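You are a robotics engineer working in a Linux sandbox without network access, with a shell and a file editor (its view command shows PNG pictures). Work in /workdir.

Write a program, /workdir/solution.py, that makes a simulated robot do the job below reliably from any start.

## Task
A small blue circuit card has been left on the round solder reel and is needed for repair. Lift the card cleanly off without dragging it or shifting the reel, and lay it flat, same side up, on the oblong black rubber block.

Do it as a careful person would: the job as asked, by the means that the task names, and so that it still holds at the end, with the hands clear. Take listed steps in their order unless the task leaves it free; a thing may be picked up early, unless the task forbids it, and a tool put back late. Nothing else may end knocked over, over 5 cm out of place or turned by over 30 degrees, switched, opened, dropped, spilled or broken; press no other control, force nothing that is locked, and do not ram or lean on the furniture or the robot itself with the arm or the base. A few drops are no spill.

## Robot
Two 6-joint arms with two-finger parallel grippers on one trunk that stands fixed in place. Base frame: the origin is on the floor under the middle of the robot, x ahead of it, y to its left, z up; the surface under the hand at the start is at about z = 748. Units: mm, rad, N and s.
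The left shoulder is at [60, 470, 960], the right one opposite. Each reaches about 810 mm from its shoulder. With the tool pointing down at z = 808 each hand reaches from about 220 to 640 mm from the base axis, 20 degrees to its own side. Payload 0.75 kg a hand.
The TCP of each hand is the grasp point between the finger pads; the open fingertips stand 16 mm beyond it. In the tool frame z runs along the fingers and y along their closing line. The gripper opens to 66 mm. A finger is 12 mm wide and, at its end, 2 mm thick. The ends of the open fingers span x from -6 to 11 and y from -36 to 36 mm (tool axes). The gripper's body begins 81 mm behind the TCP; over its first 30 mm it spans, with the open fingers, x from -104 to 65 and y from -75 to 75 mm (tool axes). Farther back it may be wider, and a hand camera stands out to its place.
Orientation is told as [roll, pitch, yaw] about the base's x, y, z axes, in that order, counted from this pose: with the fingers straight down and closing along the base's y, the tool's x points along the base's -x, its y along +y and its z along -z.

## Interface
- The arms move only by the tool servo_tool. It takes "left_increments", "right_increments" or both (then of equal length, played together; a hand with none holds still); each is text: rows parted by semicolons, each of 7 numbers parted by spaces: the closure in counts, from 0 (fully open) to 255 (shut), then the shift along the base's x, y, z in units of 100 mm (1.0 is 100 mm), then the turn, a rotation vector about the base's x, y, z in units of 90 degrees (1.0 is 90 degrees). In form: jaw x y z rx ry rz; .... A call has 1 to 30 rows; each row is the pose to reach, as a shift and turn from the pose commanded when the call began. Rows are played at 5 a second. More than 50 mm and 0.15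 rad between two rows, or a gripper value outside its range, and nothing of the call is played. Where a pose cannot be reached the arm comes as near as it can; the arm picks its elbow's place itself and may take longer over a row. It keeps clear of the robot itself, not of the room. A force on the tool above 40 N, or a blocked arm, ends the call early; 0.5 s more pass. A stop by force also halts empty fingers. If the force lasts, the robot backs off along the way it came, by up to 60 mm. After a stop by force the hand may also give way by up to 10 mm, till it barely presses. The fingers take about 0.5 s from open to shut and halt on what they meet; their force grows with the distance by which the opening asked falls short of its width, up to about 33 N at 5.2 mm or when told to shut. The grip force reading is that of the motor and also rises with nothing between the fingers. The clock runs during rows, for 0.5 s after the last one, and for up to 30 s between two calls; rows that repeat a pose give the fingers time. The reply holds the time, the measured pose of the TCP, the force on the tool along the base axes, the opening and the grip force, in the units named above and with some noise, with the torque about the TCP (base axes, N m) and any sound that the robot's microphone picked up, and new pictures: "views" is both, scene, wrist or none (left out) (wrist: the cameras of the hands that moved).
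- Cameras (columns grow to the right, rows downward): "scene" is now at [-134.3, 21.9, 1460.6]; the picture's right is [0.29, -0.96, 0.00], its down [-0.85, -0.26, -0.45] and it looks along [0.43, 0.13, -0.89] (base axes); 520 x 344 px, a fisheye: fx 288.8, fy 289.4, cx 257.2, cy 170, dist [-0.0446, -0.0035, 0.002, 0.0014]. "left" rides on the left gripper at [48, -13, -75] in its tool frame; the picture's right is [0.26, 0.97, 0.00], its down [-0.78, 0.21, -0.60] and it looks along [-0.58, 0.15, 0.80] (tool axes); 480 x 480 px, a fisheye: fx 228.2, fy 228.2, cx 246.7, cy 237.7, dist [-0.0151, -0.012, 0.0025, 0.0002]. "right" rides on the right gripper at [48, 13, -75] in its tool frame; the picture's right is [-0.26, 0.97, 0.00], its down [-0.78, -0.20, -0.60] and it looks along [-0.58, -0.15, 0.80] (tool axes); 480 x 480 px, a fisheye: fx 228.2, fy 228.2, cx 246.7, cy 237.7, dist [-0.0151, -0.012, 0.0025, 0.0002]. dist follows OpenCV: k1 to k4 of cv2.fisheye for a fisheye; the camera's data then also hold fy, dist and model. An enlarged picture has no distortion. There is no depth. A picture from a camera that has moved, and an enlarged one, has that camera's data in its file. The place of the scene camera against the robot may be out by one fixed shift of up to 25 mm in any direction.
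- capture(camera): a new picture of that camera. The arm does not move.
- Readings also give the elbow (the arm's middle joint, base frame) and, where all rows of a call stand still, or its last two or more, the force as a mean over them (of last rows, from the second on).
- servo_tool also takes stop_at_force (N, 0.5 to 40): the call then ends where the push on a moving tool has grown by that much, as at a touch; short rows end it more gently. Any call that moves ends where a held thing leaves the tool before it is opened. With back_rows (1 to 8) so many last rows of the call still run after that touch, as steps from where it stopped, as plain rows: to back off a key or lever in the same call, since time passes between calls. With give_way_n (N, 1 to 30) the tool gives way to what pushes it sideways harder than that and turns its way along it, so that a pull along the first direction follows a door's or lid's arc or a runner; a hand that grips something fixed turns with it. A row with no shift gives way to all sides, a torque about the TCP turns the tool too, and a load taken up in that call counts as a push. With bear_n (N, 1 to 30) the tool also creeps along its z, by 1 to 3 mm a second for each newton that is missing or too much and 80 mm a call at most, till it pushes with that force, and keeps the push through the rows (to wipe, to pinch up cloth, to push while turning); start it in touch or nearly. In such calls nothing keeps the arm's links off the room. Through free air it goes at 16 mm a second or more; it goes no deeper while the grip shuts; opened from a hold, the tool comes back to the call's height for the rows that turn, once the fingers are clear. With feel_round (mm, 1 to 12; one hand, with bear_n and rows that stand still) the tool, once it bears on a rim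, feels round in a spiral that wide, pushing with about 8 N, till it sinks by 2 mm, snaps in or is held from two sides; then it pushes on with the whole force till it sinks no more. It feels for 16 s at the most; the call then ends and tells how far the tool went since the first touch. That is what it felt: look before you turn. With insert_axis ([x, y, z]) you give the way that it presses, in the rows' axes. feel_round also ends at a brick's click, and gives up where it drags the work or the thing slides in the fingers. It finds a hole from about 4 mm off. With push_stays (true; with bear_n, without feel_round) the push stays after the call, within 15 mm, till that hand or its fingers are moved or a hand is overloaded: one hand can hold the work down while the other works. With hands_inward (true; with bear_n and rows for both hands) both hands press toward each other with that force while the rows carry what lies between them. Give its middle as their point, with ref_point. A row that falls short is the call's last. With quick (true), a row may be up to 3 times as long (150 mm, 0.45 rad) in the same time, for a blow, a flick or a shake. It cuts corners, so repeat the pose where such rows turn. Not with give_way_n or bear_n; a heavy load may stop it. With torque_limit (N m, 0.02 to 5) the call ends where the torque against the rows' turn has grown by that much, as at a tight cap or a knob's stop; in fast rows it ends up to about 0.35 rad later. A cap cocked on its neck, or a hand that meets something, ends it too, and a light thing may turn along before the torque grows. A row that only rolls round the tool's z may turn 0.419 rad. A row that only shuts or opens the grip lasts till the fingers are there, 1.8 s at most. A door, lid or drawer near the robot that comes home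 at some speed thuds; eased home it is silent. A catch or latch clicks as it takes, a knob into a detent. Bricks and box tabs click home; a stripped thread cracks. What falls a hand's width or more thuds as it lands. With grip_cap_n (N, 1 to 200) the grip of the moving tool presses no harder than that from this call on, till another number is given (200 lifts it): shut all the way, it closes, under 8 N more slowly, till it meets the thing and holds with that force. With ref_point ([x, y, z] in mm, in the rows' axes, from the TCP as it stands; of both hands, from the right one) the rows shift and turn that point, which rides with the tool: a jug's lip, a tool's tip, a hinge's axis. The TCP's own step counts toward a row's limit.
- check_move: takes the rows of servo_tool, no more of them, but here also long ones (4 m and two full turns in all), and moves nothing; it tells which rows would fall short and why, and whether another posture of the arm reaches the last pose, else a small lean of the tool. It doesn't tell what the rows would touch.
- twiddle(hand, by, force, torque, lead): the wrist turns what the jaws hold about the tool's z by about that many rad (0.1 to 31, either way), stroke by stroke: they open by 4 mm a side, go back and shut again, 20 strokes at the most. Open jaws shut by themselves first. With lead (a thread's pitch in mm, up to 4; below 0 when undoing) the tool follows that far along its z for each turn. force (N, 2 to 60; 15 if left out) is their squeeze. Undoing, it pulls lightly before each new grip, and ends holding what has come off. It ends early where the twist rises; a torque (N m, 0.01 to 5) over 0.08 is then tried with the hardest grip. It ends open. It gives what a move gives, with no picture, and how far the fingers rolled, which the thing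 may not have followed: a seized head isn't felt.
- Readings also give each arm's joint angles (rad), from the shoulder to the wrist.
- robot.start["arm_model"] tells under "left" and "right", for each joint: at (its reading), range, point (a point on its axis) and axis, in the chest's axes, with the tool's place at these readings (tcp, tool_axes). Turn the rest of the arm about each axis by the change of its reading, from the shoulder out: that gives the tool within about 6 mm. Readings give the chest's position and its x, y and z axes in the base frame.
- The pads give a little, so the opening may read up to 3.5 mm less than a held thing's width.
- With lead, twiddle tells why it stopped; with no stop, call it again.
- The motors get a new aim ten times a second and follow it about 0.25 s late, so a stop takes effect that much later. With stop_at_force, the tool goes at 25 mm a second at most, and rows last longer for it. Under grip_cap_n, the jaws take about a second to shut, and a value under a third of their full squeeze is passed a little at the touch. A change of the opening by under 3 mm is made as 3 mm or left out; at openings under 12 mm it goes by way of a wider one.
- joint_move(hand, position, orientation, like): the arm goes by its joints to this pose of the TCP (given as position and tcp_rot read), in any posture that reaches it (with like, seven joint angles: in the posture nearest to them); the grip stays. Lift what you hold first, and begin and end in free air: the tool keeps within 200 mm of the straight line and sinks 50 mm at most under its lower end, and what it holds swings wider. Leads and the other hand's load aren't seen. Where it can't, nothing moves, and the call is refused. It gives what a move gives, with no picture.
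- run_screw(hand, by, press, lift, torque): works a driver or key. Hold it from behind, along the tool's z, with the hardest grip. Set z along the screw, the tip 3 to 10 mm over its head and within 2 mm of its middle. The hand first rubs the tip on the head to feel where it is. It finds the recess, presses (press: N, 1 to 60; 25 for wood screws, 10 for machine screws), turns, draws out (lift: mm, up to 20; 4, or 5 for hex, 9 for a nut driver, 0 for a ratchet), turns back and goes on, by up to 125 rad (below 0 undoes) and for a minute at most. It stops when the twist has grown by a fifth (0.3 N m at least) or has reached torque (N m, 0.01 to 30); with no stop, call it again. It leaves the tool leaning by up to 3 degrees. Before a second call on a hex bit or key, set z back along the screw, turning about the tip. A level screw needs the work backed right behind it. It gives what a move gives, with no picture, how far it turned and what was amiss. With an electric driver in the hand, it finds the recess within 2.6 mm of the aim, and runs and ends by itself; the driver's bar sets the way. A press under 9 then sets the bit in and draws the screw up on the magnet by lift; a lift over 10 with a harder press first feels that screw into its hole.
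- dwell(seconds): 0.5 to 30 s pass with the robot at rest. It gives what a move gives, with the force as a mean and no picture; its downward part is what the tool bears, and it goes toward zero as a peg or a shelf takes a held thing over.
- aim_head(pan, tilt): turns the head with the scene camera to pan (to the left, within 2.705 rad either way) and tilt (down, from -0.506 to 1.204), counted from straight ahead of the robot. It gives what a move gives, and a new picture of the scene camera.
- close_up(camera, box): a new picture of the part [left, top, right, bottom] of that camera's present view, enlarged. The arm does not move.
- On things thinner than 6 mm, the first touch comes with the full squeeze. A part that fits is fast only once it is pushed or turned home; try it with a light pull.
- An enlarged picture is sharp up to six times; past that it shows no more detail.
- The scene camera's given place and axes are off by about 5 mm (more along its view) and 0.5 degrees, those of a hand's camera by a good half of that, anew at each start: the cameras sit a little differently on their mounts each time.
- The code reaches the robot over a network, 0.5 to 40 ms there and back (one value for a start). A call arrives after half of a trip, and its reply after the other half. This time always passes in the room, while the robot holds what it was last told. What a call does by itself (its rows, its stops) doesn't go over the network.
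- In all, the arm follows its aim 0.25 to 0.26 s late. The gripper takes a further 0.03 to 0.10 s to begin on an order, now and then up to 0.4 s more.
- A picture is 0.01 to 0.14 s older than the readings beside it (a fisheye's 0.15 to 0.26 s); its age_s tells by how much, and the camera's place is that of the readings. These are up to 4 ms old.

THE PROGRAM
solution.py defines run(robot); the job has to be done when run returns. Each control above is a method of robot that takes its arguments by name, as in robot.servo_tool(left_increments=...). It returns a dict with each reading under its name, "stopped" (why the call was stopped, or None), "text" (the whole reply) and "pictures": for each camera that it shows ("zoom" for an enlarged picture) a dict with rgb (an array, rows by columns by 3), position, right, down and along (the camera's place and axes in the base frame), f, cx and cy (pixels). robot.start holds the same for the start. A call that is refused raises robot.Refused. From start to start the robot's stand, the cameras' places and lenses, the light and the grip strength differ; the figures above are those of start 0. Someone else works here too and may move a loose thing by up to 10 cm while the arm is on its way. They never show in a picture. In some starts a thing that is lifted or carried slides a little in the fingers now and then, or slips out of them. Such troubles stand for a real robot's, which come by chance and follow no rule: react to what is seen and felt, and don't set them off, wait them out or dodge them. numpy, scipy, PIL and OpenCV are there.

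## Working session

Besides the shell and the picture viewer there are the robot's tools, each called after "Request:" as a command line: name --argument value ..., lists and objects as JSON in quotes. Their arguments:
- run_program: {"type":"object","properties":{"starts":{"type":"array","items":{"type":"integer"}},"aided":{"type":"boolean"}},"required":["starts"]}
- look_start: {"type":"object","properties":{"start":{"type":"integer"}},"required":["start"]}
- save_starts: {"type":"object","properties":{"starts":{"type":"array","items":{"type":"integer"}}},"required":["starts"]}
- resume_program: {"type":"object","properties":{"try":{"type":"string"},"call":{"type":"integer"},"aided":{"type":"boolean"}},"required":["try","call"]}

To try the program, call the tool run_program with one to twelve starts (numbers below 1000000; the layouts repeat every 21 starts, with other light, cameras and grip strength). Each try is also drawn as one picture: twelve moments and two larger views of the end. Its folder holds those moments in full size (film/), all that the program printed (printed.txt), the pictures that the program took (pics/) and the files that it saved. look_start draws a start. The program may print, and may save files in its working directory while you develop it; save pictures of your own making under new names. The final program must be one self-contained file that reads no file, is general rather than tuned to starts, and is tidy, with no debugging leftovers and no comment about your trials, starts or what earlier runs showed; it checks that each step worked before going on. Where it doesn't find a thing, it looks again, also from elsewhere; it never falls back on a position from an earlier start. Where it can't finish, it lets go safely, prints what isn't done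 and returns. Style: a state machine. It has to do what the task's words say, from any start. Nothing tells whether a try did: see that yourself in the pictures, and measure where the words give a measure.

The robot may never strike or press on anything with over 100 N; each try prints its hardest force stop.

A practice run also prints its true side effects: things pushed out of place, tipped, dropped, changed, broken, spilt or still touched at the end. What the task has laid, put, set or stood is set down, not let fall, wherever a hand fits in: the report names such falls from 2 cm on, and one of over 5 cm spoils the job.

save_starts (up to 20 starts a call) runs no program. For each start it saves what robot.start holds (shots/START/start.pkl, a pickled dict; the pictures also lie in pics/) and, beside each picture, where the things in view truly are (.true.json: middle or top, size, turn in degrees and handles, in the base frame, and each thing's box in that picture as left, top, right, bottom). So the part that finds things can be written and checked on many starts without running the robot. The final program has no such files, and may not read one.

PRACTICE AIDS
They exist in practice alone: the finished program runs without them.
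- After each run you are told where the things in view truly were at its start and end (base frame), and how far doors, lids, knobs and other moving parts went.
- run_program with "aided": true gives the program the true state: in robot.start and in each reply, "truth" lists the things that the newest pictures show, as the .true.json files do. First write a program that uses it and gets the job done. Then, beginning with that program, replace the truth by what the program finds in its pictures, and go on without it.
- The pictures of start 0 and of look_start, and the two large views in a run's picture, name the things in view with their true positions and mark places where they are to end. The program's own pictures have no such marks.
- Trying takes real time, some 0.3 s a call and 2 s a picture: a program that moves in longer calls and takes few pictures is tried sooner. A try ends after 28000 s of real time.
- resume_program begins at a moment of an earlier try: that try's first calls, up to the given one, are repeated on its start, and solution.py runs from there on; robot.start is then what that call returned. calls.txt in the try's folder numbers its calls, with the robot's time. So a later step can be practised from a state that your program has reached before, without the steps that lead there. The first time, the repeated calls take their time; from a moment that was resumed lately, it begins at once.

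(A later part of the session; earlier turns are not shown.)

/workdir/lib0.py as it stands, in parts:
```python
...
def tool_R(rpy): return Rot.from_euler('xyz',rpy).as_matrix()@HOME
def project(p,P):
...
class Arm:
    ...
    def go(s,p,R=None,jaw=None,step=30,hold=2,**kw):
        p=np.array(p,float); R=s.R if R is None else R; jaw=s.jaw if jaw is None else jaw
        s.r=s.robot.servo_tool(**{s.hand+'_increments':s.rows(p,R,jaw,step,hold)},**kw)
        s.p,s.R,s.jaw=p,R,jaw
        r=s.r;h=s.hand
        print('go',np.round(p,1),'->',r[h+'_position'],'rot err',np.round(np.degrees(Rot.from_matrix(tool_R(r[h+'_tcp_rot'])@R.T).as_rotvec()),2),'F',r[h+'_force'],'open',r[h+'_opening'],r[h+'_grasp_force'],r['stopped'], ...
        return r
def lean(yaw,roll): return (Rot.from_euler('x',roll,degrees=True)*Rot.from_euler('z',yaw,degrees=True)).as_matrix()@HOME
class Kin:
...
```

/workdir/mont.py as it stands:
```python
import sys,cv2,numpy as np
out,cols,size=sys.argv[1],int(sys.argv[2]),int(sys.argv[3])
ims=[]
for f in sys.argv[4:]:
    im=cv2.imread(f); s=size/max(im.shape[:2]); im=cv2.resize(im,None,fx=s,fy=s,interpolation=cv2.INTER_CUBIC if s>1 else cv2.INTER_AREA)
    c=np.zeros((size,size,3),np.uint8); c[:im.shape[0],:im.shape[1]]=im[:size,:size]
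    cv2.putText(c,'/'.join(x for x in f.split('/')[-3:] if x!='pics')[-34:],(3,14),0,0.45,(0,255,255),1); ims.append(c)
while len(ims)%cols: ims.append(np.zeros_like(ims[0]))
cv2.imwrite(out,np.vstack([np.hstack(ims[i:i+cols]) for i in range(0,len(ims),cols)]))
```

View /workdir/v/a.png

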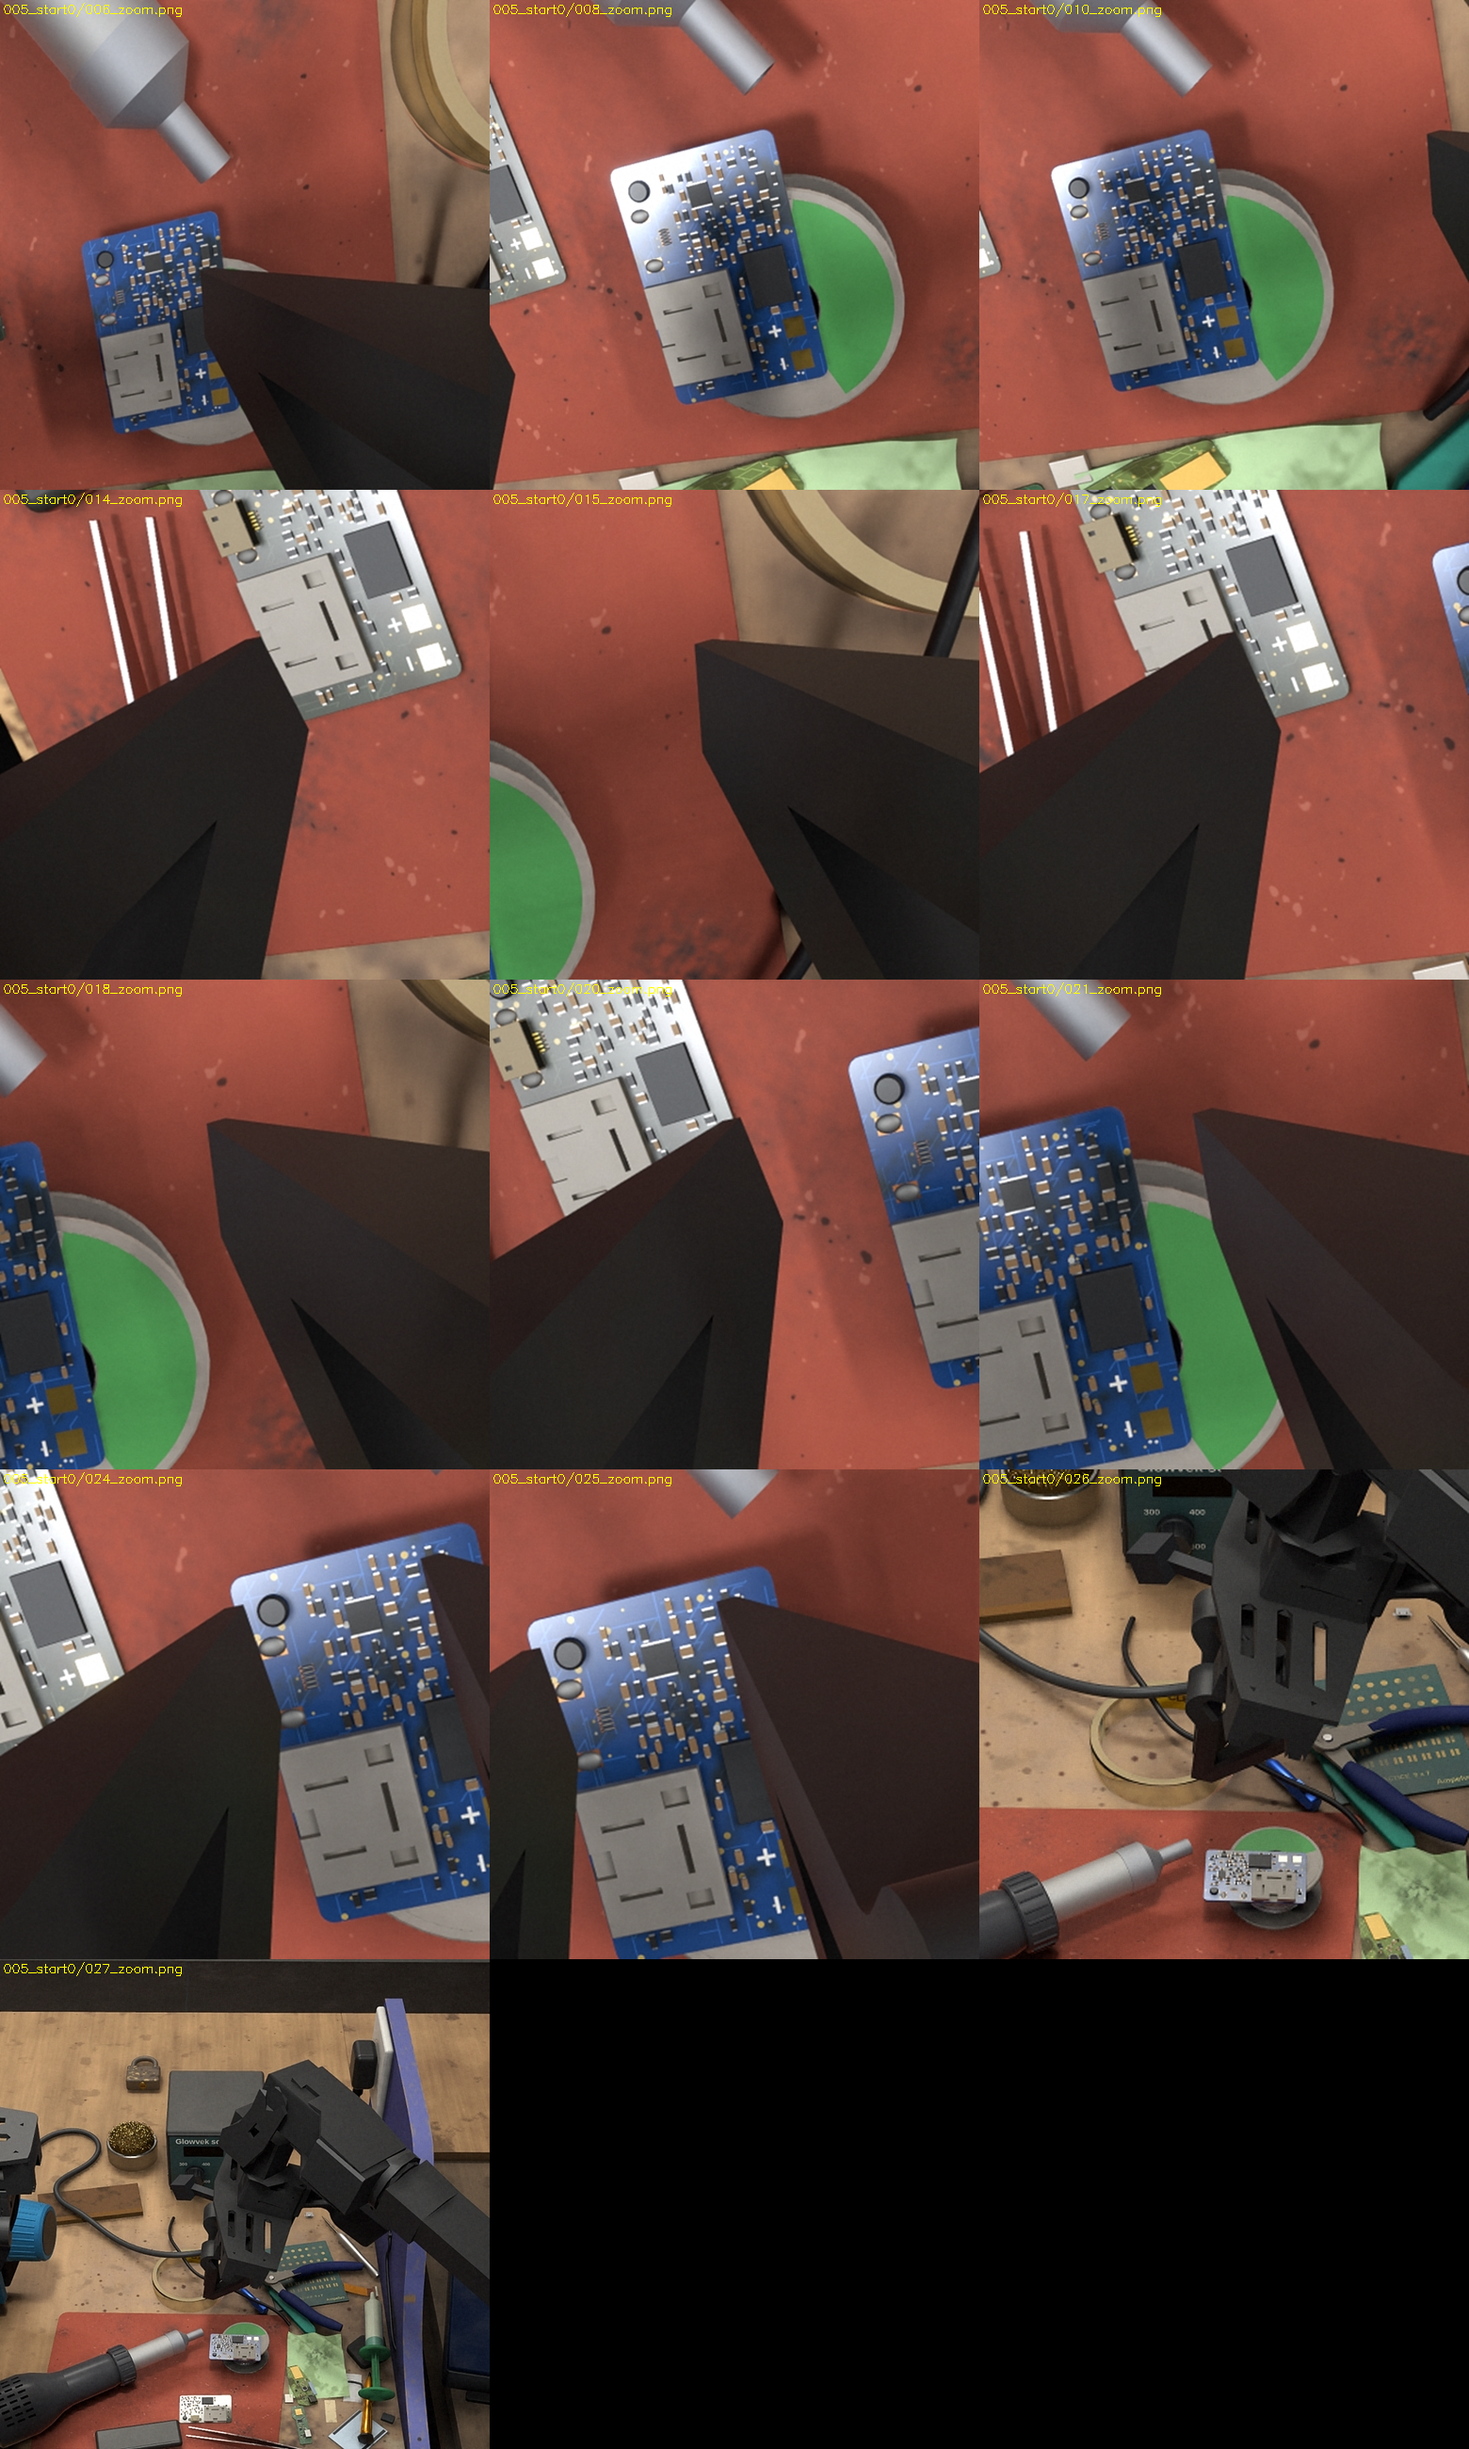

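```bash
cd /workdir && cat > fing.py <<'E'
from lib0 import *
from scipy.optimize import least_squares
np.set_printoptions(suppress=True,linewidth=200,precision=2)
st,log=pickle.load(open('runs/005_start0/log.pkl','rb'))
i=0;obs=[];ims=[]
for n,(tag,p,R,r) in enumerate(log):
    if tag=='jaw':
        Rt=tool_R(r['right_tcp_rot']);P=np.array(r['right_position']);op=r['right_opening']
        c=r['pictures']['right']; print('cam in tool',Rt.T@(c['position']-P),Rt.T@c['right'],Rt.T@c['along'],op)
        for s,m in ((-1,1),(1,2)):
            z=log[n+m][3]['pictures']['zoom']; im=z['rgb']
            if n==6 and s==-1: print(log[n+m][3].keys(), log[n+m][3]['text'])
            dark=(cv2.GaussianBlur(im,(0,0),1).max(2)<62).astype(np.uint8)
            dark=cv2.morphologyEx(dark,cv2.MORPH_OPEN,np.ones((3,3)))
            cs=max(cv2.findContours(dark,cv2.RETR_EXTERNAL,cv2.CHAIN_APPROX_NONE)[0],key=cv2.contourArea)
            ap=cv2.approxPolyDP(cs,1.5,True)[:,0]
            print(op,s,ap.tolist())
            obs.append((op,s,z,Rt,P,ap))
pickle.dump(obs,open('v/obs.pkl','wb'))
E
python3 fing.py
```

```text
cam in tool [ 48.02  13.38 -74.21] [-0.26  0.97 -0.  ] [-0.58 -0.15  0.8 ] 66.0
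dict_keys(['stopped', 'text', '5.21 times; it has an f, cx and cy of its own', 'truth', 'pictures']) 5.21 times; it has an f, cx and cy of its own
66.0 -1 [[255, 146], [240, 148], [25, 267], [20, 264], [0, 224], [0, 479], [255, 479], [260, 444], [300, 239], [297, 226]]
66.0 1 [[479, 11], [424, 164], [248, 150], [239, 152], [236, 150], [220, 149], [203, 152], [202, 154], [209, 257], [279, 390], [277, 406], [282, 419], [282, 427], [269, 453], [252, 479], [265, 479], [279, 451], [286, 443], [286, 422], [288, 420], [293, 420], [305, 438], [305, 442], [282, 479], [305, 479], [316, 463], [325, 479], [479, 479], [479, 169], [449, 165], [471, 97], [479, 79], [479, 63], [477, 62], [479, 61]]
cam in tool [ 48.17  13.38 -74.12] [-0.26  0.97 -0.  ] [-0.58 -0.15  0.8 ] 49.0
49.0 -1 [[252, 139], [226, 146], [223, 151], [115, 213], [94, 223], [71, 239], [57, 242], [31, 262], [0, 279], [0, 479], [258, 479], [293, 234], [270, 185]]
49.0 1 [[206, 142], [205, 153], [218, 253], [282, 393], [299, 435], [308, 451], [309, 463], [316, 470], [319, 479], [479, 479], [479, 170], [453, 167], [445, 163], [418, 163], [222, 138]]
cam in tool [ 48.07  13.35 -74.14] [-0.26  0.97 -0.  ] [-0.58 -0.15  0.8 ] 33.0
33.0 -1 [[244, 137], [226, 141], [169, 176], [160, 178], [160, 181], [13, 271], [7, 274], [0, 273], [0, 479], [261, 479], [286, 237]]
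33.0 1 [[212, 132], [211, 137], [230, 243], [320, 479], [479, 479], [479, 173], [239, 129], [225, 128]]
cam in tool [ 48.02  13.38 -74.39] [-0.26  0.97  0.  ] [-0.58 -0.15  0.8 ] 14.0
14.0 -1 [[237, 135], [220, 138], [124, 200], [106, 214], [53, 248], [45, 250], [39, 257], [0, 281], [0, 479], [263, 479], [272, 279], [274, 276], [274, 257], [279, 251], [275, 248], [272, 231]]
14.0 1 [[226, 129], [224, 133], [229, 156], [234, 166], [237, 166], [240, 172], [235, 177], [238, 182], [242, 208], [244, 210], [242, 219], [247, 222], [246, 225], [251, 243], [248, 251], [250, 255], [254, 256], [254, 260], [251, 263], [225, 270], [226, 288], [220, 302], [226, 302], [229, 312], [237, 319], [243, 347], [259, 343], [278, 342], [288, 363], [294, 390], [313, 449], [316, 450], [316, 443], [318, 445], [329, 479], [347, 479], [342, 466], [346, 462], [357, 463], [353, 465], [352, 470], [349, 466], [347, 466], [346, 470], [350, 473], [350, 477], [358, 475], [359, 479], [363, 479], [364, 476], [367, 476], [367, 479], [372, 479], [374, 476], [376, 479], [479, 479], [479, 386], [477, 385], [479, 384], [479, 191], [249, 127], [234, 126]]
```

```bash
cd /workdir && cat > fing2.py <<'E'
from lib0 import *
from scipy.optimize import least_squares
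from scipy.ndimage import map_coordinates
np.set_printoptions(suppress=True,linewidth=200,precision=2)
obs=pickle.load(open('v/obs.pkl','rb'))
# polygon guesses: outer-edge point, outer tip corner, A, B, point down the back edge
G={(66,-1):[(25,267),(240,148),(256,146),(301,238),(260,444)],(66,1):[(424,164),(220,149),(202,153),(209,259),(279,390)],
(49,-1):[(71,239),(236,142),(253,139),(294,236),(258,479)],(49,1):[(418,163),(222,138),(205,142),(218,253),(282,393)],
(33,-1):[(13,271),(228,140),(244,137),(286,237),(261,479)],(33,1):[(479,173),(227,127),(211,132),(230,243),(320,479)]}
def line(im,a,b):
    a=np.array(a,float);b=np.array(b,float);g=np.log(im.max(2).astype(float)+20);g=im.astype(float).max(2)
    for it in range(2):
        d=(b-a)/np.linalg.norm(b-a);n=np.array([-d[1],d[0]]);t=np.linspace(.15,.85,30);o=np.arange(-4,4.01,.25)
        P=a+t[:,None]*(b-a);Q=P[:,None]+o[None,:,None]*n
        v=map_coordinates(g,[Q[...,1],Q[...,0]],order=3);gr=abs(np.gradient(v,axis=1))**3
        off=(gr*o).sum(1)/gr.sum(1)
        f=least_squares(lambda x:x[0]+x[1]*t-off,[0,0],loss='cauchy',f_scale=.2).x
        a,b=a+f[0]*n,b+(f[0]+f[1])*n
    return np.cross([*a,1],[*b,1])
C={}
for op,s,z,Rt,P,ap in obs:
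    if (op,s) not in G: continue
    g=G[op,s];L=[line(z['rgb'],g[i],g[i+1]) for i in range(4)]
    c=[np.cross(L[i],L[i+1]) for i in range(3)];c=[x[:2]/x[2] for x in c]
    C[op,s]=(z,Rt,P,c,L)
for s in (-1,1):
  for k,nm in enumerate(['outer','A','B']):
    def res(x): return np.concatenate([project(z,P+Rt@(x+[0,s*op/2,0]))[0]-c[k] for (op,ss),(z,Rt,P,c,L) in C.items() if ss==s])
    f=least_squares(res,[0,0,16]);print(s,nm,f.x,f.fun)
  for k,nm in ((3,'back edge'),(2,'end edge'),(0,'outer edge')):
    N=[]
    for (op,ss),(z,Rt,P,c,L) in C.items():
        if ss!=s: continue
        l=L[k];n=l[0]*z['f']*z['right']+l[1]*z['f']*z['down']+(l[0]*z['cx']+l[1]*z['cy']+l[2])*z['along'];N.append(Rt.T@n/np.linalg.norm(n))
    d=np.linalg.svd(np.array(N))[2][-1];print(s,nm,'dir',d)
E
python3 fing2.py
```

```text
-1 outer [ 6.78 -0.9  19.14] [ 0.17 -0.26 -0.32  0.52  0.15 -0.27]
-1 A [ 6.73  0.6  19.11] [ 0.64 -0.55 -1.28  0.84  0.64 -0.31]
-1 B [-3.34  0.56 19.12] [ 0.11 -0.14 -0.25  0.09  0.14  0.05]
-1 back edge dir [-0.34 -0.1  -0.94]
-1 end edge dir [ 1.    0.01 -0.01]
-1 outer edge dir [-0.17  0.42  0.89]
1 outer [ 7.57  1.97 18.03] [ 0.41  0.09 -0.65  0.52  0.25 -0.58]
1 A [ 7.51  0.52 17.98] [ 0.44  0.29 -0.59  0.58  0.17 -0.82]
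1 B [-2.44  0.47 18.04] [ 0.33  0.04 -0.53  0.49  0.21 -0.51]
1 back edge dir [-0.34  0.1  -0.93]
1 end edge dir [-1.   -0.01  0.  ]
1 outer edge dir [ 0.17  0.41 -0.89]
```

```bash
cd /workdir && cat lib0.py > solution.py; cat >> solution.py <<'E'
def run(robot):
    a=Arm(robot); k=Kin(robot.start); log=[]; T={}
    import io,contextlib
    def rec(tag,r):
        for t in r.get('truth',[]) if isinstance(r.get('truth'),list) else r.get('truth',{}).get('things',[]): T[t['name']]=t
        log.append((tag,a.p.copy(),a.R.copy(),r,dict(T))); return r
    def zoom(tag,cam,P,h,p):
        u,v=project(p,np.array(P))[0]
        return rec(tag,robot.close_up(camera=cam,box=[int(u-h),int(max(0,v-h)),int(u+h),int(v+h)]))
    C=lambda:np.array(T['blue spare phone board']['centre']); B=lambda:np.array(T['black hard rubber block']['centre'])
    with contextlib.redirect_stdout(io.StringIO()):
        rec('start',robot.start)
        sc=rec('scene',robot.aim_head(pan=0.0,tilt=0.85))['pictures']['scene']
        zoom('scenezoom','scene',[420,20,760],68,sc)
        c0,b0=C(),B()
        m=(C()+B())/2
        a.go([380,-40,max(a.p[2],1000)],lean(-45,12))
        a.go([m[0],m[1]-20,900],lean(-90,27))
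        rec('survey',a.go([m[0],m[1]-20,870],views='wrist'))
        zoom('surveyzoom','right',m,110,a.r['pictures']['right'])
        rec('hover',a.go(C()+[0,20,50],lean(-92,27),views='wrist'))
        zoom('hoverzoom','right',C()+[0,10,0],115,a.r['pictures']['right'])
        rec('near',a.go(C()+[0,16,36],lean(-92,27),views='wrist'))
        zoom('nearzoom','right',C()+[0,5,0],90,a.r['pictures']['right'])
        a.go(a.p+[0,0,45])
        a.go(B()+[0,0,95],lean(-80,27))
        rec('block',a.go(B()+[0,10,60],lean(-80,27),views='wrist'))
        zoom('blockzoom','right',B(),100,a.r['pictures']['right'])
    print('moved card',C()-c0,'block',B()-b0)
    pickle.dump(log,open('log.pkl','wb'))
E
```

```text
(no output)
```

Request:
run_program --starts '[1,2]' --aided true

```text
start 1: the program ran to its end; ended at 14 s after 14 calls; force stops 0; side effects: none; picture: runs/006_start1/film.png
truly, at the start (base frame, mm): blue spare phone board middle [429.0, 34.0, 788.0], turned -92.0 degrees; black hard rubber block middle [335.0, 125.0, 766.0], turned -80.0 degrees; solder reel middle [437.0, 26.0, 775.0], turned -90.0 degrees; zoom knob middle [345.0, 315.0, 947.0], turned to 60.0 degrees (shut 0.0, open 240.0); microscope head middle [376.0, 310.0, 939.0], slid to -0.3 (shut -20.0, open 30.0); ring lamp dial middle [328.0, 317.0, 866.0], turned to 0.0 degrees (shut 0.0, open 180.0); focus knob middle [515.0, 291.0, 863.0], turned to -3.2 degrees (shut -200.0, open 300.0); hot-air gun middle [378.0, 188.0, 789.0], turned -61.0 degrees; syringe plunger middle [400.0, -98.0, 780.0], slid to 0.0 (shut 0.0, open 45.0); gold screwdriver middle [373.0, -89.0, 767.0], turned -9.0 degrees; grey rubber boot middle [362.0, -107.0, 762.0], turned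 -115.0 degrees; small phone display middle [344.0, -78.0, 761.0], turned -136.0 degrees; cream paper strip middle [371.0, -54.0, 760.0], its own corners [[358.0, -49.0, 760.0], [358.0, -59.0, 760.0], [384.0, -59.0, 760.0], [384.0, -49.0, 760.0]], 100% lying open; paper scrap middle [399.0, -78.0, 760.0], its own corners [[383.0, -67.0, 760.0], [381.0, -84.0, 760.0], [415.0, -88.0, 760.0], [417.0, -71.0, 760.0]], 100% lying open; narrow charging board middle [355.0, -26.0, 762.0], turned -171.0 degrees; flux syringe middle [469.0, -103.0, 776.0], turned 175.0 degrees
truly, at the end (base frame, mm): blue spare phone board middle [428.0, 35.0, 788.0], turned -92.0 degrees; black hard rubber block middle [335.0, 125.0, 766.0], turned -80.0 degrees; solder reel middle [437.0, 26.0, 775.0], turned -90.0 degrees; hot-air gun middle [378.0, 188.0, 789.0], turned -61.0 degrees; burnt charging port middle [358.0, 74.0, 765.0], turned -89.0 degrees; red silicone mat middle [400.0, 102.0, 761.0], turned -90.0 degrees; phone board middle [371.0, 64.0, 764.0], turned -89.0 degrees; zoom knob middle [345.0, 315.0, 947.0], turned to 60.0 degrees (shut 0.0, open 240.0); microscope head middle [376.0, 310.0, 939.0], slid to -0.3 (shut -20.0, open 30.0); steel tweezers leaf middle [323.0, 5.0, 767.0], turned to -0.0 degrees (shut 0.0, open 4.0); steel tweezers middle [330.0, 14.0, 767.0], turned 77.0 degrees; small shield can middle [385.0, -15.0, 761.0], turned -90.0 degrees; narrow charging board middle [355.0, -26.0, 762.0], turned -171.0 degrees; ring lamp dial middle [328.0, 317.0, 866.0], turned to 0.0 degrees (shut 0.0, open 180.0); scrap microphone board middle [401.0, -28.0, 763.0], turned -162.0 degrees; cream paper strip middle [371.0, -54.0, 760.0], its own corners [[358.0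, -49.0, 760.0], [358.0, -59.0, 760.0], [384.0, -59.0, 760.0], [384.0, -49.0, 760.0]], 100% lying open
truly, parts that move: zoom knob turns from 0 (shut) to 240 (open) degrees: 60 at the start, 60 to 60 on the way, 60 at the end; microscope head slides from -20 (shut) to 30 (open) mm: -0.3 at the start, -0.3 to -0.3 on the way, -0.3 at the end; ring lamp dial turns from 0 (shut) to 180 (open) degrees: 0 at the start, 0 to 0 on the way, 0 at the end; focus knob turns from -200 (shut) to 300 (open) degrees: -3.2 at the start, -3.2 to -3.2 on the way, -3.2 at the end; syringe plunger slides from 0 (shut) to 45 (open) mm: 0 at the start, 0 to 0 on the way, 0 at the end; steel tweezers leaf turns from 0 (shut) to 4 (open) degrees: -0 at the start, -0 to -0 on the way, -0 at the end
moved card [-1.  0.  0.] block [0. 0. 0.]

start 2: the program ran to its end; ended at 14 s after 14 calls; force stops 0; side effects: none; picture: runs/006_start2/film.png
truly, at the start (base frame, mm): blue spare phone board middle [430.0, -16.0, 788.0], turned -92.0 degrees; black hard rubber block middle [335.0, 75.0, 766.0], turned -80.0 degrees; solder reel middle [437.0, -24.0, 775.0], turned -90.0 degrees; zoom knob middle [345.0, 265.0, 947.0], turned to 60.0 degrees (shut 0.0, open 240.0); microscope head middle [376.0, 260.0, 939.0], slid to -0.3 (shut -20.0, open 30.0); ring lamp dial middle [328.0, 267.0, 866.0], turned to 0.0 degrees (shut 0.0, open 180.0); steel tweezers leaf middle [323.0, -45.0, 767.0], turned to -0.0 degrees (shut 0.0, open 4.0); steel tweezers middle [330.0, -36.0, 767.0], turned 77.0 degrees; narrow charging board middle [355.0, -76.0, 762.0], turned -171.0 degrees; small phone display middle [344.0, -128.0, 761.0], turned -136.0 degrees; gold screwdriver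 middle [373.0, -139.0, 767.0], turned -9.0 degrees; cream paper strip middle [371.0, -104.0, 760.0], its own corners [[358.0, -99.0, 760.0], [358.0, -109.0, 760.0], [384.0, -109.0, 760.0], [384.0, -99.0, 760.0]], 100% lying open; syringe plunger middle [400.0, -148.0, 780.0], slid to 0.0 (shut 0.0, open 45.0); phone board middle [371.0, 14.0, 764.0], turned -89.0 degrees; scrap microphone board middle [401.0, -78.0, 763.0], turned -162.0 degrees; paper scrap middle [399.0, -128.0, 760.0], its own corners [[383.0, -117.0, 760.0], [381.0, -134.0, 760.0], [415.0, -138.0, 760.0], [417.0, -121.0, 760.0]], 100% lying open
truly, at the end (base frame, mm): blue spare phone board middle [428.0, -15.0, 788.0], turned -92.0 degrees; black hard rubber block middle [335.0, 75.0, 766.0], turned -80.0 degrees; solder reel middle [437.0, -24.0, 775.0], turned -90.0 degrees; burnt charging port middle [358.0, 24.0, 765.0], turned -89.0 degrees; hot-air gun middle [378.0, 138.0, 789.0], turned -61.0 degrees; red silicone mat middle [400.0, 52.0, 761.0], turned -90.0 degrees; phone board middle [371.0, 14.0, 764.0], turned -89.0 degrees; steel tweezers leaf middle [323.0, -45.0, 767.0], turned to -0.0 degrees (shut 0.0, open 4.0); steel tweezers middle [330.0, -36.0, 767.0], turned 77.0 degrees; small shield can middle [385.0, -65.0, 761.0], turned -90.0 degrees; narrow charging board middle [355.0, -76.0, 762.0], turned -171.0 degrees; scrap microphone board middle [401.0, -78.0, 763.0], turned -162.0 degrees; ring lamp dial middle [328.0, 267.0, 866.0], turned to 0.0 degrees (shut 0.0, open 180.0); cream paper strip middle [371.0, -104.0, 760.0], its own corners [[358.0, -99.0, 760.0], [358.0, -109.0, 760.0], [384.0, -109.0, 760.0], [384.0, -99.0, 760.0]], 100% lying open; green wiping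 cloth middle [425.0, -94.0, 764.0], its own corners [[386.0, -66.0, 762.0], [387.0, -124.0, 763.0], [461.0, -120.0, 768.0], [464.0, -68.0, 768.0]], 93% lying open; microscope head middle [376.0, 260.0, 939.0], slid to -0.3 (shut -20.0, open 30.0)
truly, parts that move: zoom knob turns from 0 (shut) to 240 (open) degrees: 60 at the start, 60 to 60 on the way, 60 at the end; microscope head slides from -20 (shut) to 30 (open) mm: -0.3 at the start, -0.3 to -0.3 on the way, -0.3 at the end; ring lamp dial turns from 0 (shut) to 180 (open) degrees: 0 at the start, 0 to 0 on the way, 0 at the end; steel tweezers leaf turns from 0 (shut) to 4 (open) degrees: -0 at the start, -0 to -0 on the way, -0 at the end; syringe plunger slides from 0 (shut) to 45 (open) mm: 0 at the start, 0 to 0 on the way, 0 at the end
moved card [-1.  1.  0.] block [0. 0. 0.]
```

```bash
cd /workdir; python3 mont.py v/a.png 4 440 $(ls runs/006_start1/pics/*.png | grep -v 000_) $(ls runs/006_start2/pics/*.png | grep -v 000_)
```

```text
(no output)
```

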